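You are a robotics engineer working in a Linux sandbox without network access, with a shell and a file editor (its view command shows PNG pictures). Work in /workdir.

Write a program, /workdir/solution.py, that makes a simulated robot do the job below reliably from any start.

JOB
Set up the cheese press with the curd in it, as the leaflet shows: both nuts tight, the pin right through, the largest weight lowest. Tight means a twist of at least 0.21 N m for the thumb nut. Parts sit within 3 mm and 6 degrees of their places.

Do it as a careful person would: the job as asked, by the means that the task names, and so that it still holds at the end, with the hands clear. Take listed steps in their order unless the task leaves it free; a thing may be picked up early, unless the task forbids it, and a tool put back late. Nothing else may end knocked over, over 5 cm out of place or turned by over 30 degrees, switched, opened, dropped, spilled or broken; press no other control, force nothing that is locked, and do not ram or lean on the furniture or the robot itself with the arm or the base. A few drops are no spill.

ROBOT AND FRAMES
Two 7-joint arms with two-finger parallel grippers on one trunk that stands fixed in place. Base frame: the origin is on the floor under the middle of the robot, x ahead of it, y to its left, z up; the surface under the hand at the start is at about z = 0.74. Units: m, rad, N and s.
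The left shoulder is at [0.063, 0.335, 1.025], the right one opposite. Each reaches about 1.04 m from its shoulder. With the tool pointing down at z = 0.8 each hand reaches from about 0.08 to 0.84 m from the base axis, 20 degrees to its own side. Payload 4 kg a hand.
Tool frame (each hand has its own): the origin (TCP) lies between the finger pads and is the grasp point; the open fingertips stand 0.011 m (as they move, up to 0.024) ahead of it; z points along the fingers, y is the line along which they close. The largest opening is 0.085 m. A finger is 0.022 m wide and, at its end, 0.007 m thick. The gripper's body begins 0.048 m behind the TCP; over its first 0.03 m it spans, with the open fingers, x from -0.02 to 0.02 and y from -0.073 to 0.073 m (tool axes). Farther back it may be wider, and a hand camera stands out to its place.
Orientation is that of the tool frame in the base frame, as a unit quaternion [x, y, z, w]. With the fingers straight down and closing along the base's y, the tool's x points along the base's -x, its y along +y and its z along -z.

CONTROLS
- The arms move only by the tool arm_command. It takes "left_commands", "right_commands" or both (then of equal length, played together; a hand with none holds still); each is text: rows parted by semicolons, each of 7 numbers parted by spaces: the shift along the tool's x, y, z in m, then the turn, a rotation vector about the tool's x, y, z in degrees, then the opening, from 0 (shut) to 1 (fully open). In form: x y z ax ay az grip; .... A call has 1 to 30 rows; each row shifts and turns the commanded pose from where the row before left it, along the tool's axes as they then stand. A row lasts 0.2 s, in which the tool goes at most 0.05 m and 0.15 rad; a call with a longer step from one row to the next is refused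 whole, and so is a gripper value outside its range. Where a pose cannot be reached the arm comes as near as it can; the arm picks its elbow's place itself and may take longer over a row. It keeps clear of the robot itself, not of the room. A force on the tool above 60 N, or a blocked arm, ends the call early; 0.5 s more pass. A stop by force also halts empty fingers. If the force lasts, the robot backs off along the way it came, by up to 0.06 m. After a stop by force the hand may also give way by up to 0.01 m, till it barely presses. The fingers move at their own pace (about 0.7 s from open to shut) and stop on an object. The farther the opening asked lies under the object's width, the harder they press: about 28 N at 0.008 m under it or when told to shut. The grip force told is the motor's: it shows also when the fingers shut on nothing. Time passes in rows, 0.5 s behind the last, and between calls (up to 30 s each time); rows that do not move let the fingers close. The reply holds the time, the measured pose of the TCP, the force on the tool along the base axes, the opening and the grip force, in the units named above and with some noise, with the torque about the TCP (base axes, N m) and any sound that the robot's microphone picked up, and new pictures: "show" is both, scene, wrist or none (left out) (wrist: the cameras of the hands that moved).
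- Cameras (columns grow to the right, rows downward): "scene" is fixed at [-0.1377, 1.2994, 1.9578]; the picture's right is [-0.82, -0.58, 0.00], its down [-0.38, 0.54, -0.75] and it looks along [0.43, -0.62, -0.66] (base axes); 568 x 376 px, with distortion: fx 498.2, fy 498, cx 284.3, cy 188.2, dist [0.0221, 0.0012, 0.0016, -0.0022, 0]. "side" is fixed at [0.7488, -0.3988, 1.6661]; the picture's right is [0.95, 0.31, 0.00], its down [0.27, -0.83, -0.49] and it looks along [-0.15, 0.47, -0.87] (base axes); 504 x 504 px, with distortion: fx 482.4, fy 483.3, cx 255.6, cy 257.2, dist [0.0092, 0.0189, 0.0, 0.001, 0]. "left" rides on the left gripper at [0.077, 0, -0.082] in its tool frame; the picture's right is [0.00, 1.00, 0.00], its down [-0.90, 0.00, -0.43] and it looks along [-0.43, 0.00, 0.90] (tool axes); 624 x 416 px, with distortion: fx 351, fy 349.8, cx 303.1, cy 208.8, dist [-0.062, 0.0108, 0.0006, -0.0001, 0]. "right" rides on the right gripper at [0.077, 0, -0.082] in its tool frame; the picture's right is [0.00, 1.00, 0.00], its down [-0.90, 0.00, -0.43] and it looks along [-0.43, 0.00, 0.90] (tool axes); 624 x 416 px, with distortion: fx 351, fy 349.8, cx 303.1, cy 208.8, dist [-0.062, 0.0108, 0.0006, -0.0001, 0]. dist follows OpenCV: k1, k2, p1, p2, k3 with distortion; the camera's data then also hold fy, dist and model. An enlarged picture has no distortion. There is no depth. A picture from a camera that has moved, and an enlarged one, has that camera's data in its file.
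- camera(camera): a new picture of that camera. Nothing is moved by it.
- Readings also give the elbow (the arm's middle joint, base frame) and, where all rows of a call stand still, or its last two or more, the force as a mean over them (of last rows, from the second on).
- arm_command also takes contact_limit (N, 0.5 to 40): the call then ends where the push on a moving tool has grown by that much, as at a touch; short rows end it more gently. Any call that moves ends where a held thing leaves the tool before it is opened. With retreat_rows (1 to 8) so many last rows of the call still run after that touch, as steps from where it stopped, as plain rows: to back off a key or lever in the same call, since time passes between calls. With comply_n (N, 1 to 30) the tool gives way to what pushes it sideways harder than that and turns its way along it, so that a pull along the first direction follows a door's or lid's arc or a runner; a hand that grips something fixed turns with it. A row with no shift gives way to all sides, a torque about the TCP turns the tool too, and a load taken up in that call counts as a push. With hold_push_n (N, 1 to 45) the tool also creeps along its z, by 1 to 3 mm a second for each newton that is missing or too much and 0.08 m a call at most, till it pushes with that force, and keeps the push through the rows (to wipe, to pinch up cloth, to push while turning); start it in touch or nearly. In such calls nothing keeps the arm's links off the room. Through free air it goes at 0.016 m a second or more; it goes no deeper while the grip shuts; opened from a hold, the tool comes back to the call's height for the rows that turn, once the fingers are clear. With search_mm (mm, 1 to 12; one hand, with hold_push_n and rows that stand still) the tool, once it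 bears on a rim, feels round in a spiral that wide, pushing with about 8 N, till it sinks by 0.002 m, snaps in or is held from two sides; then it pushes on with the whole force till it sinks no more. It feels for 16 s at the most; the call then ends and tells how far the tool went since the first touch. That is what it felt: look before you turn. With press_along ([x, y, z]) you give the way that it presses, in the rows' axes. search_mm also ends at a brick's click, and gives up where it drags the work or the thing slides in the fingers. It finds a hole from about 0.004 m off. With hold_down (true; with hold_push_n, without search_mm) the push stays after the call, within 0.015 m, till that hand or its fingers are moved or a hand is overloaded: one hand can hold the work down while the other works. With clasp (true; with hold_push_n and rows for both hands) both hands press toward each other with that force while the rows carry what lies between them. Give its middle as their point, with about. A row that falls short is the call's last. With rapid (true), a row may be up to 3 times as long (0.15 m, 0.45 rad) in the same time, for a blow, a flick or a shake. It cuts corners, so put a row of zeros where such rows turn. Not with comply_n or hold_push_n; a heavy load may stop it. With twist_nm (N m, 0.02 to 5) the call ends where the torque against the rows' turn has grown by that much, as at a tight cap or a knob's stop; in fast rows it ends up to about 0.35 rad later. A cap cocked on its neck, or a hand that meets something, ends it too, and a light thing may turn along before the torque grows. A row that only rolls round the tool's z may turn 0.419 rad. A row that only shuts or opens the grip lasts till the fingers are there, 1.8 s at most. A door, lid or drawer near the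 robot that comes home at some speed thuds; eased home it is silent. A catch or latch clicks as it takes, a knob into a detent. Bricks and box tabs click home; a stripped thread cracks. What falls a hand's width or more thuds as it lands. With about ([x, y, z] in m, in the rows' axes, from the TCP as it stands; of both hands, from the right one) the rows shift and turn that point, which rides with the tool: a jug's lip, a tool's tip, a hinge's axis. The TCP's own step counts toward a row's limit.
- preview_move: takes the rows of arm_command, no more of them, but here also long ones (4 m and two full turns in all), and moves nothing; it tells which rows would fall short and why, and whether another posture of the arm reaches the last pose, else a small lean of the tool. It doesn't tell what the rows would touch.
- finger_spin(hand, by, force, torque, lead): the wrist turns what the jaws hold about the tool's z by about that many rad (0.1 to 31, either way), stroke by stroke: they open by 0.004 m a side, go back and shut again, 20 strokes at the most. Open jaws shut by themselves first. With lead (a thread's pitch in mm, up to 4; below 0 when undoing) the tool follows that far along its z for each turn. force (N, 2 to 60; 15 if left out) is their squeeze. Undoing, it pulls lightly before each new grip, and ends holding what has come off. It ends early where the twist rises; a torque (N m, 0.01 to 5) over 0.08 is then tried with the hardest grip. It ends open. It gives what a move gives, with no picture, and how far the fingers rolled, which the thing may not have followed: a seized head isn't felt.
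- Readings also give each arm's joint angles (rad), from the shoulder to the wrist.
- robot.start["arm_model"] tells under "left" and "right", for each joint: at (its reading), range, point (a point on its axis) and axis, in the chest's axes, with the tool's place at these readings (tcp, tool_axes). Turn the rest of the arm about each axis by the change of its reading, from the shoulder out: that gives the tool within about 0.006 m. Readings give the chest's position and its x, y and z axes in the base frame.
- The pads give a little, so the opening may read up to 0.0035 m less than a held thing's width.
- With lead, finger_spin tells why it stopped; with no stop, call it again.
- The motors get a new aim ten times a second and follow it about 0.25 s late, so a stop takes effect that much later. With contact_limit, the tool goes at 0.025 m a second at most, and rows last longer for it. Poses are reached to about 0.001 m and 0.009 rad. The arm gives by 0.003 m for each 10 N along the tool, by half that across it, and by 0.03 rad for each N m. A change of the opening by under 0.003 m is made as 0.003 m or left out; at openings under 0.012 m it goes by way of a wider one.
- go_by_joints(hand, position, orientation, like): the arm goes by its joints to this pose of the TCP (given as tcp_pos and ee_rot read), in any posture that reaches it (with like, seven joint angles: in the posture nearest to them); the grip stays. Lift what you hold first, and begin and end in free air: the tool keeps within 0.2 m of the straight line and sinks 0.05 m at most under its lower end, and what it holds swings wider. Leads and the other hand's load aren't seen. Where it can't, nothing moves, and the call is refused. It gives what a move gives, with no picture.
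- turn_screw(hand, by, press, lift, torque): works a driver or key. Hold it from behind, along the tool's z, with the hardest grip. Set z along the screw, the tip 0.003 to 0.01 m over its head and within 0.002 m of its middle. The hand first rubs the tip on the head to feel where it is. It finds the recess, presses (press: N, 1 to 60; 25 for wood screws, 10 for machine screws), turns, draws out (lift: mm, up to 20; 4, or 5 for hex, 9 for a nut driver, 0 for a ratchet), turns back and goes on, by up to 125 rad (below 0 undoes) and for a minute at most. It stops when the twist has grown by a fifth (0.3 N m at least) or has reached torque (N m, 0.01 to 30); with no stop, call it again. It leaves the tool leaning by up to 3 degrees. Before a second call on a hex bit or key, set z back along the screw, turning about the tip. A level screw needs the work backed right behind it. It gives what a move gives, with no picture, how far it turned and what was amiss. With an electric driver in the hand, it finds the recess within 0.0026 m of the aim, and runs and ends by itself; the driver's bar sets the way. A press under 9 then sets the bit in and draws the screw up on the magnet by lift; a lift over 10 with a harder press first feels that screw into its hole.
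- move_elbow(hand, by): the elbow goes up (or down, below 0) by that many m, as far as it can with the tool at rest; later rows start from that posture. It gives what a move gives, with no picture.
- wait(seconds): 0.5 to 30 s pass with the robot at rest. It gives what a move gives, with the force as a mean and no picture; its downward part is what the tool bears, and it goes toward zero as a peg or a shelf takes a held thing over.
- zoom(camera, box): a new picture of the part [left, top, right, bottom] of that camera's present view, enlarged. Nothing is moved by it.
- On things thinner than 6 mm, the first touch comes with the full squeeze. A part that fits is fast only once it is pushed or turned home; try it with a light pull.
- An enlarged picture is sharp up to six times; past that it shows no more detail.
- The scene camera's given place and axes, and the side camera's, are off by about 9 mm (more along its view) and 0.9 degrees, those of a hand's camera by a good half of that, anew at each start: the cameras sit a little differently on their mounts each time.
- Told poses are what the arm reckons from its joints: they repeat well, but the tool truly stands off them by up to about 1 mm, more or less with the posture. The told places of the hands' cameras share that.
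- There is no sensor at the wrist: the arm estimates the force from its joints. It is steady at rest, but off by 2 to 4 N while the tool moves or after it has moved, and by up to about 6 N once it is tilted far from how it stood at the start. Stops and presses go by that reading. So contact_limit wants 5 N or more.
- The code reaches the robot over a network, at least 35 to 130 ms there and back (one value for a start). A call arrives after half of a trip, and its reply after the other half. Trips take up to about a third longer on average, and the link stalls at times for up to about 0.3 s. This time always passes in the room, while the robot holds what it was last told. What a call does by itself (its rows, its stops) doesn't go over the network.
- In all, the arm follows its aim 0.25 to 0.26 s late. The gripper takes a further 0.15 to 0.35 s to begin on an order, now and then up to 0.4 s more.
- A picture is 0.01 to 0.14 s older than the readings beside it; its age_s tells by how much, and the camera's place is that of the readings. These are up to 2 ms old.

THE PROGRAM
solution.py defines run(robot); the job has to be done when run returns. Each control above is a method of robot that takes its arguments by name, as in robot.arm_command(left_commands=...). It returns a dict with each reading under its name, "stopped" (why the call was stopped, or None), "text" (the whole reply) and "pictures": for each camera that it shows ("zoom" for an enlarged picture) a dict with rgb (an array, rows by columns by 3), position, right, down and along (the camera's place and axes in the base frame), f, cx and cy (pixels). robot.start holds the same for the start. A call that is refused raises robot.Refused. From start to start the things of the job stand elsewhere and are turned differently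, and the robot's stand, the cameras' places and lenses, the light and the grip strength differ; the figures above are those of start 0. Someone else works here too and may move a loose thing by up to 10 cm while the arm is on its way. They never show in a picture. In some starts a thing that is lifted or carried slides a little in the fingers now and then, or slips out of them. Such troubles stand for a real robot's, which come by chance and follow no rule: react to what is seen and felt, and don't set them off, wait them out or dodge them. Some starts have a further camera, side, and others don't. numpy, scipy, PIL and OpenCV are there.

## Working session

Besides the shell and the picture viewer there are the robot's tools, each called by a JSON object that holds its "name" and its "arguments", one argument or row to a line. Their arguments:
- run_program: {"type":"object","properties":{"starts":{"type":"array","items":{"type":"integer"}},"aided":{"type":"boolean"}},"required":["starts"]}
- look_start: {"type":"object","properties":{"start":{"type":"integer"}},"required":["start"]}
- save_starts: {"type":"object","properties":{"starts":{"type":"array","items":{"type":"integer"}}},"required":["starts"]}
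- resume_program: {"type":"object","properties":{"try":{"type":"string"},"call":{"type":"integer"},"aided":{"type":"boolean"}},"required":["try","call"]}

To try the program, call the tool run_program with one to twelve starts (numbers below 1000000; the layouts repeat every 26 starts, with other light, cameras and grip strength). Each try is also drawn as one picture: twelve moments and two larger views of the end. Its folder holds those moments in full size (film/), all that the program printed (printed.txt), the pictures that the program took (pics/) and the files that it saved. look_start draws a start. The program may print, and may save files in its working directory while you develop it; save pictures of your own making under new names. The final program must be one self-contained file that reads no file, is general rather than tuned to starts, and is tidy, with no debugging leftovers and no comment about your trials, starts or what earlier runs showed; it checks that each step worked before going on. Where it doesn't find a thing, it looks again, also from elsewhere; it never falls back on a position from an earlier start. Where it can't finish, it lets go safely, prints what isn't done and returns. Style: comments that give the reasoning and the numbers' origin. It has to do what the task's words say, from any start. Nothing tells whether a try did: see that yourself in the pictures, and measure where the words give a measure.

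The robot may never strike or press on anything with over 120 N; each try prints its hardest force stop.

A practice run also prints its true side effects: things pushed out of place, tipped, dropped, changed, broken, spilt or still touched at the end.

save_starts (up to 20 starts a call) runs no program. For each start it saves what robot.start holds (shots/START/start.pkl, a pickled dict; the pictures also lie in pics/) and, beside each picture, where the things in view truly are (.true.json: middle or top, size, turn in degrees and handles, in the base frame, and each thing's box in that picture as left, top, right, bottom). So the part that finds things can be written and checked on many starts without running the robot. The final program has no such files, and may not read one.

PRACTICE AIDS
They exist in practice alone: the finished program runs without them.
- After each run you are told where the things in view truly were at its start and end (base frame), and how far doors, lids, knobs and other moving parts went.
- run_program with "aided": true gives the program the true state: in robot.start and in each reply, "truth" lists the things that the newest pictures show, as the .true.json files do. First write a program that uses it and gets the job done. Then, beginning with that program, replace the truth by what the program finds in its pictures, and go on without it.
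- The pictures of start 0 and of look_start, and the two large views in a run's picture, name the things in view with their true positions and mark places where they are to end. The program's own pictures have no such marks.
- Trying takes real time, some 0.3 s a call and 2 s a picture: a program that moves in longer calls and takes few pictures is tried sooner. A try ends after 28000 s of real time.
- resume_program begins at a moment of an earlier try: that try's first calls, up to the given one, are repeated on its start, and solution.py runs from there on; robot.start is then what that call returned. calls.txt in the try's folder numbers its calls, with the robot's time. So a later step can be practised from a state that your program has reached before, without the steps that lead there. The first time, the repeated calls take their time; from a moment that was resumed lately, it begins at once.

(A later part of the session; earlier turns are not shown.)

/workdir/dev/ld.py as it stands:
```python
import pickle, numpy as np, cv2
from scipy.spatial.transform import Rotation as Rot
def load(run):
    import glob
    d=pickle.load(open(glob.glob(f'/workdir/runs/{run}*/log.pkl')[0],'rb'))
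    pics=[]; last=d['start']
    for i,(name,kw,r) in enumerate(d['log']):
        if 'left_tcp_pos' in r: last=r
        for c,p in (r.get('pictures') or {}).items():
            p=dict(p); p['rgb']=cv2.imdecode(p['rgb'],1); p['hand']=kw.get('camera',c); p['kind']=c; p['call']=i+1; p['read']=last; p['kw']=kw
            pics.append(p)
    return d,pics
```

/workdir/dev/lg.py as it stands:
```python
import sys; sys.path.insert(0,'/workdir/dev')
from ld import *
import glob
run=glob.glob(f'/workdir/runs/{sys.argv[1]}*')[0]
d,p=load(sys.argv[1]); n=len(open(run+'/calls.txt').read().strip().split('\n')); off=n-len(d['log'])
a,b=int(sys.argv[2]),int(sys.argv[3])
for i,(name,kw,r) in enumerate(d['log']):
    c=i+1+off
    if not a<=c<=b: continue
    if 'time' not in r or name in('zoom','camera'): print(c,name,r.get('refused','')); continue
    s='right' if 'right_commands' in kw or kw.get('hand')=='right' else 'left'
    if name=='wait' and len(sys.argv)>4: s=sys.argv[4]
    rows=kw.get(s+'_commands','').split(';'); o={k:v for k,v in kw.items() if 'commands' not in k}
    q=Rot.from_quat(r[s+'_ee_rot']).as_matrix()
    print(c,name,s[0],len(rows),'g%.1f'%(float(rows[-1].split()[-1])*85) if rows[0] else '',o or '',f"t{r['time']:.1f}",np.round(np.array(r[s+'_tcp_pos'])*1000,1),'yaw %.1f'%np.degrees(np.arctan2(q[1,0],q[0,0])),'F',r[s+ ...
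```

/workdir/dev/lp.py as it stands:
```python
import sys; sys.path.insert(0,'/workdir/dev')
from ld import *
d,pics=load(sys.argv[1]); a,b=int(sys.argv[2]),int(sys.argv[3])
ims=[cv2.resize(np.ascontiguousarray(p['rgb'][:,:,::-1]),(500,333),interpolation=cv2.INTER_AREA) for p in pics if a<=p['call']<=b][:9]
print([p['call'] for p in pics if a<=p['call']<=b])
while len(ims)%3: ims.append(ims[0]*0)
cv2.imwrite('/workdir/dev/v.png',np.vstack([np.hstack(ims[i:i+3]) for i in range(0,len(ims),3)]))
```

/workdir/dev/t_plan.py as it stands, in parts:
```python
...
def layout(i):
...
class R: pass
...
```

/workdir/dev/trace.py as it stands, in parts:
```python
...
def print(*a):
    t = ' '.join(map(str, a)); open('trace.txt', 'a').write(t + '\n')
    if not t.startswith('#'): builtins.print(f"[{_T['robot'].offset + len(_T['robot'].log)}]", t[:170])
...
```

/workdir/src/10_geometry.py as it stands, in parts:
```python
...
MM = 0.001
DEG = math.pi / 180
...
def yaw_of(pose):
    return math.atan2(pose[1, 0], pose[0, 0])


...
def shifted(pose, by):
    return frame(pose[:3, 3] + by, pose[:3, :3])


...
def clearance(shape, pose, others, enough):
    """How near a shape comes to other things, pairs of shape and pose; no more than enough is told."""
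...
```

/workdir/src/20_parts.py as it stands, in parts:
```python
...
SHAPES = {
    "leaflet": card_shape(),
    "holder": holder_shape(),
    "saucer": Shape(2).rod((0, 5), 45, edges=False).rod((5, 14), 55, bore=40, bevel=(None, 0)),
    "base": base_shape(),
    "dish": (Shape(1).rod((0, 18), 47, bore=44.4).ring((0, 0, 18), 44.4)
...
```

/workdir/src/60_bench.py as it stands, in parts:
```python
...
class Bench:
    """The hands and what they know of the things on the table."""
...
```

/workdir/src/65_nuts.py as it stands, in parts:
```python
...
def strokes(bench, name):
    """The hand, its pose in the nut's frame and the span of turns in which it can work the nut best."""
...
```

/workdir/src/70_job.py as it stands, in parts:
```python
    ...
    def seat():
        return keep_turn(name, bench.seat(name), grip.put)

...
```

```bash
cd /workdir; grep -n "" runs/043_start20/trace.txt | sed -n '/plan rail/,/plan second nut/p' | grep -v "survey" | cut -c1-220
```

```text
82:#106 plan rail: left direct cost 4.9 lean 15 take [584.5 58.8 -121.5] put [694.0 77.2 75.2]
83:#109 measure rail: 0.86 294 [0.2 -0.6 0.0] [0.0 0.0 -0.3] z 0.0 tilt 0.0
84:#111 measure rail: 0.83 284 [-0.7 -0.3 0.0] [0.0 0.0 0.2] z 0.0 tilt 0.0
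85:#112 at rail: t 204 off [-0.3 -0.3 0.2] [-0.2 -0.0 -0.1] F [0.7 0.6 0.6] w 48.4 sq 0 
86:#113 shut rail: t 206 off [-0.3 -0.3 0.5] [-0.2 -0.0 -0.1] F [-0.1 0.0 2.5] w 32.0 sq 27 
87:#116 held rail: 0.74 155 [0.3 -0.2 -0.3] [0.0 0.2 -0.0] z 252.1 tilt 0.2
88:#116 measure base: 0.85 668 [-0.9 6.7 0.0] [0.0 0.0 0.1] z 0.0 tilt 0.0
89:#118 held rail: 0.81 157 [0.2 0.2 0.6] [-0.0 -0.7 0.0] z 155.5 tilt 0.8
90:#119 over rail: t 218 off [-0.1 -0.5 -0.7] [-0.2 0.0 0.0] F [2.9 -1.3 -1.4] w 32.0 sq 26 
91:#120 in rail: t 221 off [0.1 -0.0 1.6] [0.2 0.2 0.0] F [3.0 0.5 1.3] w 32.0 sq 26  1.6
92:#121 held rail: 0.83 150 [0.1 0.0 -0.0] [0.0 -0.3 -0.0] z 115.4 tilt 0.5
93:#121 true rail: t 221 off [0.1 -0.1 0.8] [0.4 0.2 0.0] F [3.0 0.5 1.3] w 32.0 sq 26 
94:#124 measure base: 0.91 321 [-1.0 -0.1 0.0] [0.0 0.0 -0.2] z 0.0 tilt 0.0
95:#124 measure rail: 0.84 323 [-0.3 0.3 0.0] [0.0 0.0 -0.2] z 115.0 tilt 0.0
96:#124 text rail: off seat [-0.3  0.5  0. ]
97:#124 plan first nut: left direct cost 1.0 lean 8 take [491.2 34.9 63.9] put [693.1 78.5 58.4]
98:#127 measure first nut: 0.89 317 [-0.5 -0.7 0.0] [0.0 0.0 0.0] z 0.0 tilt 0.0
99:#129 measure first nut: 0.93 328 [-0.2 -0.2 0.0] [0.0 0.0 0.0] z 0.0 tilt 0.0
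100:#131 at first nut: t 235 off [-0.6 0.1 -0.8] [-0.2 0.3 -0.0] F [0.0 1.1 1.4] w 39.6 sq 0 
101:#132 shut first nut: t 236 off [-0.6 0.0 -0.9] [-0.2 0.3 -0.0] F [-0.1 1.3 1.7] w 26.0 sq 26 
102:#135 held first nut: 0.84 251 [0.5 -0.1 -0.8] [0.0 0.2 -0.0] z 202.0 tilt 0.5
103:#135 measure base: 0.83 191 [-0.2 -0.6 0.0] [0.0 0.0 -0.1] z 0.0 tilt 0.0
104:#137 held first nut: 0.92 251 [-0.1 0.0 0.2] [0.0 0.3 -0.0] z 156.0 tilt 0.3
105:#138 over first nut: t 246 off [0.4 0.1 0.4] [0.1 0.2 -0.5] F [0.5 0.3 0.0] w 26.0 sq 26 
106:#139 in first nut: t 248 off [-0.4 -0.1 8.1] [-0.1 -0.2 0.1] F [-0.1 0.7 0.6] w 26.0 sq 26 stopped in row 7 ( 8.1
107:#140 held first nut: 0.92 244 [-0.0 0.0 0.1] [0.0 -0.1 -0.0] z 143.1 tilt 0.2
108:#140 true first nut: t 248 off [-0.4 -0.1 14.1] [-0.1 -0.1 0.1] F [-0.1 0.7 0.6] w 26.0 sq 26 stopped in row 7 (
109:the first nut stuck 8 mm short of its seat
110:#143 held first nut: 0.84 251 [0.2 -0.0 -0.4] [-0.0 0.0 0.0] z 202.6 tilt 0.1
111:#143 measure base: 0.83 190 [-0.1 0.4 0.0] [0.0 0.0 0.0] z 0.0 tilt 0.0
112:#145 held first nut: 0.92 251 [-0.1 0.0 0.3] [0.0 0.0 -0.0] z 156.7 tilt 0.0
113:#146 over first nut: t 255 off [-0.1 0.0 -0.3] [0.0 -0.1 0.1] F [0.8 0.3 0.0] w 26.0 sq 27 
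114:#147 in first nut: t 257 off [-0.4 -0.1 1.8] [0.0 -0.1 0.1] F [-2.4 0.5 2.6] w 26.0 sq 27  1.8
115:#148 held first nut: 0.93 244 [-0.1 0.1 0.1] [-0.0 0.4 0.0] z 136.7 tilt 0.4
116:#148 true first nut: t 257 off [-0.5 0.1 7.7] [-0.4 -0.3 0.1] F [-2.4 0.5 2.6] w 26.0 sq 27 
117:#149 text first nut: left lean 38 span 45
118:#157 measure first nut: 0.88 247 [1.5 0.4 0.0] [0.0 0.0 0.0] z 135.4 tilt 0.0
119:#163 measure first nut: 0.89 247 [2.8 2.0 0.0] [0.0 0.0 0.0] z 134.6 tilt 0.0
120:#169 measure first nut: 0.85 253 [3.7 3.9 0.0] [0.0 0.0 0.0] z 133.8 tilt 0.0
121:#175 measure first nut: 0.86 275 [6.6 7.0 0.0] [0.0 0.0 0.0] z 133.0 tilt 0.0
122:#181 measure first nut: 0.31 269 [7.1 6.9 0.0] [0.0 0.0 0.0] z 132.2 tilt 0.0
123:#187 measure first nut: 0.21 264 [-5.4 -1.0 0.0] [0.0 0.0 0.0] z 131.5 tilt 0.0
124:#193 measure first nut: 0.20 221 [-6.8 5.1 0.0] [0.0 0.0 0.0] z 130.7 tilt 0.0
125:#199 measure first nut: 0.26 268 [-1.6 -0.3 0.0] [0.0 0.0 0.0] z 129.9 tilt 0.0
126:#205 measure first nut: 0.22 213 [-6.5 5.2 0.0] [0.0 0.0 0.0] z 129.0 tilt 0.0
127:the first nut is not on its stud; looking again
128:#214 measure base: 0.62 2099 [12.8 15.5 0.0] [0.0 0.0 -4.5] z 0.0 tilt 0.0
137:#226 measure first nut: 0.67 967 [0.1 1.5 3.6] [-0.2 -0.9 -0.0] z 132.6 tilt 0.9
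138:#226 measure first nut: 0.67 967 [0.1 1.5 3.6] [-0.2 -0.9 -0.0] z 132.6 tilt 0.9
139:#226 measure first nut: 0.67 967 [0.1 1.5 3.6] [-0.2 -0.9 -0.0] z 132.6 tilt 0.9
140:#226 measure base: 0.82 917 [-0.3 0.5 0.0] [0.0 0.0 0.1] z 0.0 tilt 0.0
141:#226 text first nut: right lean 45 span 60
142:#235 measure first nut: 0.74 291 [-1.3 -2.6 0.0] [0.0 0.0 0.0] z 130.7 tilt 0.0
143:#241 measure first nut: 0.72 289 [-2.0 -3.9 0.0] [0.0 0.0 0.0] z 129.7 tilt 0.0
144:#245 measure first nut: 0.75 297 [2.8 1.6 0.0] [0.0 0.0 0.0] z 129.0 tilt 0.0
145:#251 text first nut: 0.48/26.4/7 0.59/26.4/9 0.60/26.0/7 0.56/26.0/6 0.58/26.0/7 sq 27 twist 0.03 slips 0
146:#254 measure first nut: 0.73 296 [2.7 1.9 0.0] [0.0 0.0 0.0] z 129.0 tilt 0.0
147:#260 text first nut: 0.49/26.4/8 0.38/26.0/7 0.60/26.0/7 0.51/26.0/6 0.72/26.0/7 sq 27 twist 0.16 slips 0
148:#263 measure first nut: 0.76 298 [3.1 2.3 0.0] [0.0 0.0 0.0] z 129.0 tilt 0.0
149:#269 text first nut: 0.60/26.0/8 0.62/26.0/7 0.67/26.0/7 0.63/26.0/6 0.51/26.0/6 sq 27 twist 0.18 slips 0
150:#272 measure first nut: 0.74 297 [2.3 2.4 0.0] [0.0 0.0 0.0] z 129.0 tilt 0.0
151:#278 text first nut: 0.61/26.0/7 0.57/26.0/7 0.66/26.0/6 0.58/26.0/7 0.49/26.0/7 sq 26 twist 0.15 slips 0
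152:#281 measure first nut: 0.80 296 [1.4 2.0 0.0] [0.0 0.0 0.0] z 129.0 tilt 0.0
153:#287 text first nut: 0.54/26.4/6 0.67/26.0/7 0.55/26.0/5 0.66/26.0/6 0.54/26.0/5 sq 27 twist 0.15 slips 0
154:#290 measure first nut: 0.77 297 [2.2 2.8 0.0] [0.0 0.0 0.0] z 129.0 tilt 0.0
155:#296 text first nut: 0.53/26.4/8 0.55/26.0/7 0.55/26.0/7 0.60/26.0/7 0.63/26.0/7 sq 26 twist 0.15 slips 0
156:#299 measure first nut: 0.82 298 [3.5 3.5 0.0] [0.0 0.0 0.0] z 129.0 tilt 0.0
157:#305 text first nut: 0.42/26.0/7 0.72/26.0/6 0.73/26.0/6 0.54/26.0/5 0.72/26.0/4 sq 27 twist 0.18 slips 0
158:#308 measure first nut: 0.81 298 [2.5 3.4 0.0] [0.0 0.0 0.0] z 129.0 tilt 0.0
159:#314 text first nut: 0.60/26.0/7 0.71/26.0/6 0.48/26.0/6 0.53/26.0/5 0.52/26.0/6 sq 26 twist 0.18 slips 0
160:#317 measure first nut: 0.85 300 [3.1 3.7 0.0] [0.0 0.0 0.0] z 129.0 tilt 0.0
161:#323 text first nut: 0.54/26.0/4 0.76/26.0/6 0.70/26.0/5 0.68/26.0/5 0.76/26.0/6 sq 27 twist 0.22 slips 0
162:#326 measure first nut: 0.86 298 [2.0 3.5 0.0] [0.0 0.0 0.0] z 129.0 tilt 0.0
163:#332 text first nut: 0.65/26.0/8 0.55/26.0/6 0.66/26.0/6 0.63/26.0/5 0.62/26.0/6 sq 27 twist 0.21 slips 0
164:#335 measure first nut: 0.86 299 [2.6 3.6 0.0] [0.0 0.0 0.0] z 129.0 tilt 0.0
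165:#341 text first nut: 0.57/26.0/6 0.71/26.0/6 0.67/26.0/7 0.55/26.0/5 0.63/26.0/5 sq 27 twist 0.21 slips 0
166:#344 measure first nut: 0.85 300 [2.5 4.0 0.0] [0.0 0.0 0.0] z 129.0 tilt 0.0
167:turning the first nut was stopped: stopped in row 3 (right hand): the held thing left the tool; the commanded pose is now the measured one; looking again
168:#354 joints : left [0.6 0.8 0.2 0.9 0.1 1.2 -0.5] [0.1 0.0 0.2 -0.0 0.1 0.0 0.0] 6.0
177:#366 measure first nut: 0.38 147 [3.3 -30.8 -2.2] [-0.4 -23.4 -2.8] z 6.8 tilt 80.1
178:#366 measure first nut: 0.38 147 [3.3 -30.8 -2.2] [-0.4 -23.4 -2.8] z 6.8 tilt 80.1
179:#366 measure first nut: 0.38 147 [3.3 -30.8 -2.2] [-0.4 -23.4 -2.8] z 6.8 tilt 80.1
188:#372 measure first nut: 0.34 562 [-40.2 1.7 2.5] [-65.7 67.8 69.4] z 9.1 tilt 86.9
189:#372 measure first nut: 0.34 562 [-40.2 1.7 2.5] [-65.7 67.8 69.4] z 9.1 tilt 86.9
190:#372 measure first nut: 0.34 562 [-40.2 1.7 2.5] [-65.7 67.8 69.4] z 9.1 tilt 86.9
201:#396 measure first nut: 0.62 883 [1.8 0.2 0.4] [-0.1 0.2 -0.0] z 129.4 tilt 0.2
202:#396 measure first nut: 0.62 883 [1.8 0.2 0.4] [-0.1 0.2 -0.0] z 129.4 tilt 0.2
203:#396 measure first nut: 0.62 883 [1.8 0.2 0.4] [-0.1 0.2 -0.0] z 129.4 tilt 0.2
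204:#396 plan first nut: left direct cost 4.8 lean 30 take [661.7 64.8 -70.1] put [652.2 63.8 -71.3]
205:#399 measure first nut: 0.92 290 [-0.1 -0.1 0.0] [0.0 0.0 0.0] z 129.4 tilt 0.2
206:#401 measure first nut: 0.93 268 [0.0 0.1 0.0] [0.0 0.0 0.0] z 129.4 tilt 0.2
207:#402 at first nut: t 894 off [-0.2 -0.2 -0.4] [-0.2 -0.1 -0.2] F [0.7 -0.8 0.8] w 39.6 sq 0 
208:#403 shut first nut: t 896 off [-0.2 -0.2 -0.4] [-0.2 -0.0 0.3] F [0.4 -0.5 0.8] w 26.0 sq 26 
209:#406 held first nut: 0.73 271 [-4.0 0.2 6.0] [0.0 1.0 -0.0] z 173.0 tilt 1.1
210:#406 measure base: 0.05 216 [-2.5 1.6 0.0] [0.0 0.0 1.1] z 0.0 tilt 0.0
211:the base is not where it was; looking again
212:#416 measure base: 0.17 2114 [11.3 -3.5 0.0] [0.0 0.0 2.9] z 0.0 tilt 0.0
221:#428 measure first nut: 0.63 967 [-0.4 -0.1 1.1] [-1.0 3.3 0.0] z 130.1 tilt 3.4
222:#428 measure first nut: 0.63 967 [-0.4 -0.1 1.1] [-1.0 3.3 0.0] z 130.1 tilt 3.4
223:#428 measure first nut: 0.63 967 [-0.4 -0.1 1.1] [-1.0 3.3 0.0] z 130.1 tilt 3.4
224:#428 measure base: 0.80 966 [0.2 -0.4 0.0] [0.0 0.0 -0.0] z 0.0 tilt 0.0
225:#428 text first nut: left lean 0 span 60
226:#432 measure first nut: 0.90 279 [-0.7 1.1 0.0] [0.0 0.0 0.0] z 129.0 tilt 0.0
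227:#438 text first nut: -0.08/27.6/7 -0.25/26.4/6 0.37/26.0/6 0.35/27.2/6 0.10/28.1/8 sq 27 twist 0.40 slips 2
228:#441 measure base: 0.70 109 [1.1 0.8 0.0] [0.0 0.0 -0.2] z 0.0 tilt 0.0
229:#441 measure first nut: 0.92 311 [1.1 1.3 0.0] [0.0 0.0 0.0] z 129.0 tilt 0.0
230:#441 text first nut: off seat [-0.5 -0.2  0. ]
231:#447 measure base: 0.84 1973 [1.0 0.5 0.0] [0.0 0.0 -0.4] z 0.0 tilt 0.0
232:#447 plan second nut: left direct cost 1.3 lean 15 take [602.7 40.9 32.9] put [670.2 64.5 35.0]
```

```bash
cd /workdir; for f in runs/04[23]*/trace.txt runs/03[5-9]*/trace.txt runs/040*/trace.txt; do echo "== $f"; grep -E "nut: (left|right) lean|nut: off seat" $f | cut -c1-100; done; cat dev/t_stud.py | head -30; python - <<'E'
import json,glob
for i in range(26):
    f=glob.glob(f'/workdir/shots/{i}/**/*scene.true.json',recursive=True)
    if not f: print(i,'-'); continue
    T=json.load(open(f[0])); T=T if isinstance(T,list) else T.get('things',T)
    b=[t for t in T if 'base' in t['name']][0]; print(i,b['centre'],b['yaw'],end=' | ')
E
```

```text
== runs/042_start3/trace.txt
#341 text first nut: left lean 23 span 45
#442 text first nut: off seat [-0.2 -0.5  0. ]
#468 text second nut: left lean 15 span 120
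#545 text second nut: off seat [ 0.3 -0.2  0. ]
== runs/043_start20/trace.txt
#149 text first nut: left lean 38 span 45
#226 text first nut: right lean 45 span 60
#428 text first nut: left lean 0 span 60
#441 text first nut: off seat [-0.5 -0.2  0. ]
#467 text second nut: left lean 15 span 90
#550 text second nut: off seat [-0.2 -0.3  0. ]
== runs/043_start26/trace.txt
#145 text first nut: left lean 0 span 60
#230 text first nut: off seat [-0.1 -0.2  0. ]
#256 text second nut: left lean 23 span 105
#334 text second nut: off seat [-0.  -0.2  0. ]
== runs/043_start34/trace.txt
#179 text first nut: left lean 30 span 45
#280 text first nut: off seat [-0.1 -0.3  0. ]
#335 text second nut: left lean 23 span 105
#418 text second nut: off seat [0.2 0.4 0. ]
== runs/043_start39/trace.txt
#170 text first nut: left lean 30 span 45
#266 text first nut: off seat [-0.1 -0.   0. ]
#288 text second nut: left lean 23 span 105
#359 text second nut: off seat [0.4 0.3 0. ]
== runs/035_start10/trace.txt
#144 text first nut: left lean 0 span 60
#236 text first nut: off seat [-0.1 -0.   0. ]
#252 text second nut: left lean 23 span 97
#413 text second nut: left lean 23 span 112
#434 text second nut: off seat [ 0. -0.  0.]
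== runs/035_start14/trace.txt
#152 text first nut: left lean 0 span 60
#243 text first nut: off seat [-0.6 -0.2  0. ]
#259 text second nut: left lean 0 span 180
#322 text second nut: off seat [ 0.2 -0.2  0. ]
== runs/036_start14/trace.txt
#361 text first nut: left lean 0 span 60
#437 text first nut: off seat [-0.2 -0.2  0. ]
#457 text second nut: left lean 0 span 180
#513 text second nut: off seat [-0.3 -0.   0. ]
== runs/036_start4/trace.txt
== runs/037_start17/trace.txt
== runs/037_start22/trace.txt
== runs/037_start3/trace.txt
== runs/037_start7/trace.txt
== runs/038_start17/trace.txt
== runs/038_start22/trace.txt
#345 text first nut: left lean 0 span 60
#434 text first nut: off seat [-0.8 -0.2  0. ]
== runs/038_start3/trace.txt
#339 text first nut: left lean 23 span 52
#469 text first nut: left lean 23 span 45
#488 text first nut: off seat [-0.3 -0.4  0. ]
#508 text second nut: left lean 15 span 120
#578 text second nut: off seat [-0.1 -0.5  0. ]
== runs/038_start7/trace.txt
#183 text first nut: left lean 30 span 68
#267 text first nut: off seat [-0.1 -0.3  0. ]
== runs/039_start17/trace.txt
== runs/040_start7/trace.txt
#442 text second nut: left lean 15 span 120
#465 text second nut: left lean 15 span 127
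#517 text second nut: off seat [-0.4 -0.   0. ]
exec(open('/workdir/dev/t_plan.py').read().split("if __name__")[0])
for i in range(26):
    r=R(); r.start=pickle.load(open(f'/workdir/shots/{i}/start.pkl','rb')); H=[Hand(r,s) for s in ('left','right')]
    W=layout(i); o=f'{i:2d} yaw {yaw_of(W["base"])/DEG:5.0f}'
    for x in (-64,64):
        p=apply(W['base'],np.array([x,0,131.4+8+23.6])*MM)
        o+=' | '+' '.join(f"{h.posture(frame(p,pointing(-Z,0))).stretch*1000:.0f}" for h in H)
    print(o)
0 [0.744, 0.165, 0.812] -66.0 | 1 [0.694, 0.009, 0.812] -89.0 | 2 [0.686, 0.037, 0.812] -92.0 | 3 [0.72, 0.11, 0.812] -103.0 | 4 [0.665, 0.115, 0.812] -85.0 | 5 [0.649, 0.01, 0.812] -86.0 | 6 [0.68, 0.096, 0.812] -92.0 | 7 [0.708, 0.038, 0.812] 90.0 | 8 [0.743, 0.112, 0.812] -90.0 | 9 [0.685, 0.132, 0.812] -81.0 | 10 [0.743, 0.102, 0.812] -83.0 | 11 [0.62, -0.041, 0.812] -90.0 | 12 [0.665, 0.034, 0.812] -94.0 | 13 [0.744, 0.115, 0.812] -89.0 | 14 [0.636, 0.121, 0.812] -94.0 | 15 [0.606, 0.065, 0.812] -82.0 | 16 [0.597, -0.038, 0.812] -88.0 | 17 [0.728, -0.056, 0.812] -82.0 | 18 [0.594, -0.058, 0.812] -92.0 | 19 [0.591, 0.068, 0.812] -89.0 | 20 [0.738, 0.076, 0.812] -85.0 | 21 [0.721, 0.108, 0.812] -98.0 | 22 [0.717, 0.105, 0.812] -62.0 | 23 [0.646, -0.052, 0.812] -82.0 | 24 [0.734, 0.009, 0.812] 101.0 | 25 [0.635, 0.084, 0.812] -86.0 | 
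```

```bash
cd /workdir; sed -n 1,30p dev/t_plan.py; nproc; cat > dev/t_drag.py <<'E'
exec(open('/workdir/dev/t_plan.py').read().split("if __name__")[0])
def trace(*a): pass
def one(i):
    r=R(); r.start=pickle.load(open(f'/workdir/shots/{i}/start.pkl','rb')); B=Bench(r); W=layout(i)
    o=f'{i:2d} {W["base"][0,3]:.3f} {W["base"][1,3]:.3f} {yaw_of(W["base"])/DEG:4.0f}'
    rest={k:v for k,v in W.items() if k not in ('base','dish','mould','curd','follower','rail')}
    for dx,dy in ((0,0),(-20,0),(-35,0),(-25,25*np.sign(W['base'][1,3]))):
        B.poses={'base':shifted(W['base'],np.array([dx,dy,0])*MM)}
        c={k:clearance(SHAPES['base'],B.poses['base'],[(SHAPES[k],v)],.1) for k,v in rest.items()}; k=min(c,key=c.get)
        for k2 in ('dish','mould','follower','rail'): B.poses[k2]=B.seat(k2)
        o+=f' | {k[:5]:5s} {c[k]*1000:3.0f}'
        for n in ('first nut','second nut'):
            try:
                h,tool,low,span=strokes(B,n); o+=f' {h.side[0]}{math.acos(min(1,-tool[2,2]))/DEG:2.0f}/{span/DEG:3.0f}'
            except Trouble: o+='  none  '
    return o
from multiprocessing import Pool
with Pool(4) as p:
    for o in p.imap(one,[0,1,2,3,6,7,8,9,10,13,17,20,21,22,24]): print(o,flush=True)
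E
time python dev/t_drag.py
```

```text
exec(open('/workdir/dev/geo.py').read())
import time,sys
def layout(i):
    W={}; tr=sorted(truth(i),key=lambda t:-t['centre'][1]); nuts=['first nut','second nut']
    for t in tr:
        n=[k for k,v in TN.items() if v==t['name']][0]
        if 'nut' in n: n=nuts.pop(0)
        R=spin(Z*t['yaw']*DEG)
        if n=='pin':
            R=R@spin(X*t['tilt']*DEG)@np.c_[-Z,-X,Y]; W[n]=frame(np.array(t['centre'])-R@[0,0,.012],R)
            W[n][2,3]+=max(0,TABLE-apply(W[n],SHAPES[n].wires)[:,2].min())
        else:
            c=np.array(CENTRE.get(n,(0,0,0)))*MM*[1,1,0]; W[n]=frame(np.r_[t['centre'][:2],TABLE+.005*(n=='curd')]-R@c,R)
    return W
class R: pass
if __name__=='__main__':
  for i in map(int,sys.argv[1:]) if len(sys.argv)>1 else range(26):
    r=R(); r.start=pickle.load(open(f'/workdir/shots/{i}/start.pkl','rb')); H=[Hand(r,s) for s in ('left','right')]
    W=layout(i); o=f'{i:2d}'; t0=time.time()
    for n,p in PARTS.items():
        seat=W[p.on]@p.seat
        g=best_grip(H,n,W[n],alike(n,seat),[TABLE_TOP]+[(SHAPES[k],v) for k,v in W.items() if k!=n])
        if g.hand: T=g.put@inverse(g.held); o+=f" {n[:3]} {g.hand.side[0].upper()}{math.acos(min(1,-T[2,2]))/DEG*np.sign(T[2,0]+.01):3.0f} {g.cost:4.1f}"
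        else: o+=f" {n[:3]} ---------"
        W[n]=seat
    print(o,'%.0fs'%(time.time()-t0),flush=True)
2
 0 0.736 0.183  -66 | arm    38 l 0/ 60 l23/105 | arm    18 l 0/ 60 l15/105 | arm     3 l 0/ 60 l15/120 | arm    19 l 0/ 60 l15/120
 1 0.694 0.029  -89 | arm    35 l 0/ 60 r15/120 | arm    15 l 0/ 60 r 0/180 | arm    -0 l 0/ 60 r 0/180 | arm    10 l 0/ 60 r15/135
 2 0.687 0.057  -92 | arm    29 l 0/ 60 r15/120 | arm     9 l 0/ 60 r15/135 | arm    -6 l 0/ 60 r 0/180 | arm     4 l 0/ 60 l 0/180
 3 0.724 0.129 -103 | arm    28 l30/ 60 l15/120 | arm     8 l 0/ 60 l 0/180 | arm    -6 l 0/ 60 l 0/180 | arm    15 l 0/ 60 l 0/180
 6 0.681 0.116  -92 | arm    26 l 0/ 60 l 0/180 | arm     6 l 0/ 60 l 0/180 | arm    -8 l 0/ 60 l 0/180 | arm     0 l 0/ 60 l 0/180
 7 0.708 0.018   90 | middl  30 l30/ 60 l15/120 | middl  10 r 0/ 60 l 0/180 | middl  -5 r 0/ 60 l 0/180 | middl  10 l23/ 60 l 0/180
 8 0.743 0.132  -90 | arm    32 l30/ 45 l23/105 | arm    12 l 0/ 60 l15/105 | arm    -3 l 0/ 60 l15/120 | arm     7 l 0/ 60 l15/120
 9 0.682 0.152  -81 | holde  30 l 0/ 60 l 0/180 | holde  34 l 0/ 60 l 0/180 | arm    35 l 0/ 60 l 0/180 | arm    47 l 0/ 60 l 0/180
10 0.741 0.122  -83 | middl  62 l 0/ 60 l23/105 | middl  57 l 0/ 60 l15/ 90 | arm    50 l 0/ 60 l15/105 | sauce  47 l 0/ 60 l15/105
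13 0.744 0.135  -89 | middl  37 l30/ 45 l23/105 | arm    27 l 0/ 60 l15/105 | arm    12 l 0/ 60 l15/120 | arm    23 l 0/ 60 l15/120
17 0.725 -0.036  -82 | holde  39 r30/ 60 r15/105 | arm    19 r30/ 60 r15/120 | arm     4 r23/ 60 r 0/180 | arm    13 r23/ 60 r 0/180
20 0.736 0.096  -85 | arm    51 r38/ 45 l23/ 90 | arm    31 l 0/ 60 l23/105 | arm    16 l 0/ 60 l15/105 | arm    28 l 0/ 60 l15/105
21 0.724 0.128  -98 | arm    20 l 0/ 60 l15/105 | arm     1 l 0/ 60 l15/135 | arm    -8 l 0/ 60 l 0/180 | arm    -5 l 0/ 60 l 0/180
22 0.708 0.123  -62 | arm    30 l 0/ 60 l23/105 | arm    10 l 0/ 60 l15/105 | arm    -5 l 0/ 60 l15/120 | arm     5 l 0/ 60 l15/120
24 0.738 -0.011  101 | sauce  24 l30/ 60 l15/ 90 | arm    12 l30/ 60 l15/105 | arm    -2 l30/ 60 l15/135 | arm     7 l30/ 60 l15/105
real	2m10.445s
user	4m16.223s
sys	0m0.264s
```

```bash
cd /workdir; for r in 043_start34 043_start39 042_start3; do echo == $r; sed -n '/text first nut: .* lean/,/plan second nut/p' runs/$r/trace.txt | grep -E "measure (first|base)" | sed -E 's/#([0-9]+) measure (first nut|base): ([0-9.]+) [0-9]+ \[([-0-9.]+) ([-0-9.]+) [-0-9.]+\] \[[-0-9.]+ [-0-9.]+ ([-0-9.]+)\] z ([0-9.]+).*/(\4,\5 y\6 z\7)/' | tr '\n' ' '; echo; done; python dev/t_stud.py | sed -n '1,26p'
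```

```text
== 043_start34
(0.8,0.5 y0.0 z135.4) (1.4,1.4 y0.0 z134.6) (2.3,2.2 y0.0 z133.8) (3.8,4.0 y0.0 z133.0) (4.6,4.9 y0.0 z132.2) (5.6,7.0 y0.0 z131.5) (7.4,6.4 y0.0 z130.7) (2.9,3.9 y0.0 z129.9) (4.5,5.3 y0.0 z129.0) (1.7,3.3 y0.0 z129.0) (2.4,3.2 y0.0 z129.0) (2.3,3.2 y0.0 z129.0) (2.7,3.1 y0.0 z129.0) (3.0,2.7 y0.0 z129.0) (0.7,2.8 y-1.5 z0.0) (2.6,2.9 y0.0 z129.0) (0.7,2.9 y-1.6 z0.0) 
== 043_start39
(1.1,0.3 y0.0 z135.4) (1.6,1.1 y0.0 z134.6) (1.5,1.9 y0.0 z133.8) (2.0,3.0 y0.0 z133.0) (3.0,4.1 y0.0 z132.2) (5.4,6.1 y0.0 z131.5) (7.4,7.7 y0.0 z130.7) (7.1,7.2 y0.0 z129.9) (4.2,4.5 y0.0 z129.0) (0.1,2.8 y0.0 z129.0) (0.6,2.7 y0.0 z129.0) (0.7,3.0 y0.0 z129.0) (0.7,2.6 y0.0 z129.0) (0.3,2.8 y-1.9 z0.0) (3.1,2.9 y0.0 z129.0) (0.9,2.9 y-1.5 z0.0) 
== 042_start3
(6.0,4.5 y0.0 z129.0) (2.2,2.1 y0.0 z129.0) (2.7,1.9 y0.0 z129.0) (3.1,1.7 y0.0 z129.0) (2.2,1.9 y0.0 z129.0) (2.7,1.6 y0.0 z129.0) (2.6,1.7 y0.0 z129.0) (1.8,1.7 y-1.1 z0.0) (2.9,1.6 y0.0 z129.0) (1.8,1.7 y-1.0 z0.0) 
 0 yaw   -66 | 682 886 | 755 857
 1 yaw   -89 | 701 784 | 756 725
 2 yaw   -92 | 689 796 | 734 728
 3 yaw  -103 | 718 877 | 726 785
 4 yaw   -85 | 640 820 | 688 753
 5 yaw   -86 | 657 745 | 720 688
 6 yaw   -92 | 668 827 | 704 751
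 7 yaw    90 | 773 732 | 719 791
 8 yaw   -90 | 721 883 | 755 813
 9 yaw   -81 | 650 841 | 702 781
10 yaw   -83 | 713 868 | 764 813
11 yaw   -90 | 657 699 | 722 640
12 yaw   -94 | 673 780 | 716 707
13 yaw   -89 | 720 884 | 756 816
14 yaw   -94 | 624 812 | 654 728
15 yaw   -82 | 595 741 | 660 681
16 yaw   -88 | 634 680 | 704 622
17 yaw   -82 | 747 771 | 821 737
18 yaw   -92 | 645 671 | 711 609
19 yaw   -89 | 589 741 | 641 666
20 yaw   -85 | 717 852 | 768 795
21 yaw   -98 | 712 871 | 731 787
22 yaw   -62 | 663 822 | 751 807
23 yaw   -82 | 674 704 | 753 664
24 yaw   101 | 821 760 | 745 790
25 yaw   -86 | 621 779 | 673 712
```

```bash
cd /workdir; python dev/lg.py 043_start20 342 362 | cut -c1-250; grep -E "^#(35|36)[0-9] " runs/043_start20/trace.txt | cut -c1-150 | head; python dev/lp.py 043_start20 341 362
```

```text
342 arm_command r 4 g39.4  t763.4 [732.7 171.7 895.2] yaw 16.0 F [1.7, -0.4, 0.3] T [0.11, 0.36, 0.37] w39.2 0.1  
343 arm_command r 9 g39.4  t765.8 [746.3 159.5 896.2] yaw 76.3 F [2.1, -1.8, 0.3] T [0.07, 0.2, 0.36] w39.2 0.1  
344 zoom 
345 arm_command r 5 g15.4  t768.0 [747.4 160.8 895.2] yaw 76.1 F [4.4, 0.0, 5.4] T [0.33, 0.17, 0.26] w26.4 26.7  
346 arm_command r 3 g15.4  t769.2 [743.6 162.  894.4] yaw 64.2 F [5.8, -0.7, 5.8] T [0.43, 0.18, 0.57] w26.0 26.7  
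347 arm_command r 3 g15.4  t770.3 [740.1 163.5 893.6] yaw 52.2 F [5.9, -0.2, 4.8] T [0.4, 0.31, 0.71] w26.0 26.0  
348 arm_command r 3 g15.4  t771.7 [737.1 166.4 893.4] yaw 40.9 F [5.2, 0.1, 5.3] T [0.33, 0.32, 0.87] w26.4 26.9  
349 arm_command r 3 g15.4  t773.5 [732.4 169.4 896.2] yaw 27.7 F [-3.4, -5.4, 7.7] T [0.41, 0.14, 0.5] w20.4 15.3  
350 arm_command r 3 g15.4  t775.4 [731.  173.6 895.5] yaw 16.0 F [2.9, 0.4, 1.3] T [-0.06, 0.54, 0.35] w15.6 0.1 stopped in row 3 (right hand): the held thing left the tool; the commanded pose is now the measured one {'stopped in row 3 (right hand)':
351 arm_command r 1 g39.4  t776.6 [731.1 173.5 895.6] yaw 16.0 F [3.1, 0.6, 1.3] T [-0.08, 0.53, 0.34] w39.6 0.0  
352 arm_command r 5 g39.4  t778.1 [731.  173.  941.2] yaw 16.0 F [0.9, -1.3, 1.5] T [0.13, 0.42, 0.36] w39.6 0.2  
353 arm_command r 26 g39.4  t783.9 [ 440.7 -540.7 1053.3] yaw -23.0 F [0.8, 1.0, 0.5] T [-0.11, 0.17, -0.07] w39.6 0.1  
354 arm_command l 20 g39.4  t788.7 [ 687.5   16.6 1017.2] yaw 0.4 F [-0.1, -0.5, -1.2] T [0.03, 0.15, -0.05] w39.6 0.1  
355 arm_command l 5 g39.4  t790.2 [ 702.    72.4 1010.2] yaw 0.1 F [0.3, 0.2, 0.7] T [0.06, 0.2, 0.0] w39.6 0.0  
356 zoom 
357 arm_command l 7 g39.4  t792.3 [ 622.7  175.5 1002. ] yaw 0.1 F [0.3, 1.0, 0.5] T [-0.12, 0.25, 0.04] w39.6 0.1  
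358 zoom 
359 arm_command l 7 g39.4  t794.4 [ 702.1  278.7 1010.6] yaw -0.0 F [0.4, -0.4, 0.6] T [0.11, 0.24, -0.14] w39.6 0.1  
360 zoom 
361 arm_command l 9 g39.4  t803.6 [648.7 184.  844.9] yaw 0.0 F [0.7, 1.6, 0.2] T [-0.04, 0.22, -0.14] w39.6 0.0  
362 zoom 
#354 joints : left [0.6 0.8 0.2 0.9 0.1 1.2 -0.5] [0.1 0.0 0.2 -0.0 0.1 0.0 0.0] 6.0
#360 survey first nut: 0.37 204 [689.7 237.2 751.9] yaw -179 tilt 104
#366 survey first nut: 0.16 422 [713.6 251.2 740.0] yaw 0 tilt 0
#366 survey first nut: 0.38 147 [692.9 206.7 746.8] yaw -3 tilt 80
#366 survey first nut: 0.16 402 [716.6 252.6 754.0] yaw 180 tilt 180
#366 survey first nut: 0.10 554 [688.0 236.3 753.9] yaw -175 tilt 102
#366 survey first nut: 0.20 450 [719.9 252.4 735.0] yaw 1 tilt 16
#366 survey first nut: 0.39 141 [693.3 206.5 746.6] yaw -3 tilt 79
#366 survey first nut: 0.20 453 [717.0 255.0 751.3] yaw -180 tilt 172
#366 measure first nut: 0.38 147 [3.3 -30.8 -2.2] [-0.4 -23.4 -2.8] z 6.8 tilt 80.1
[344, 356, 358, 360, 362]
```

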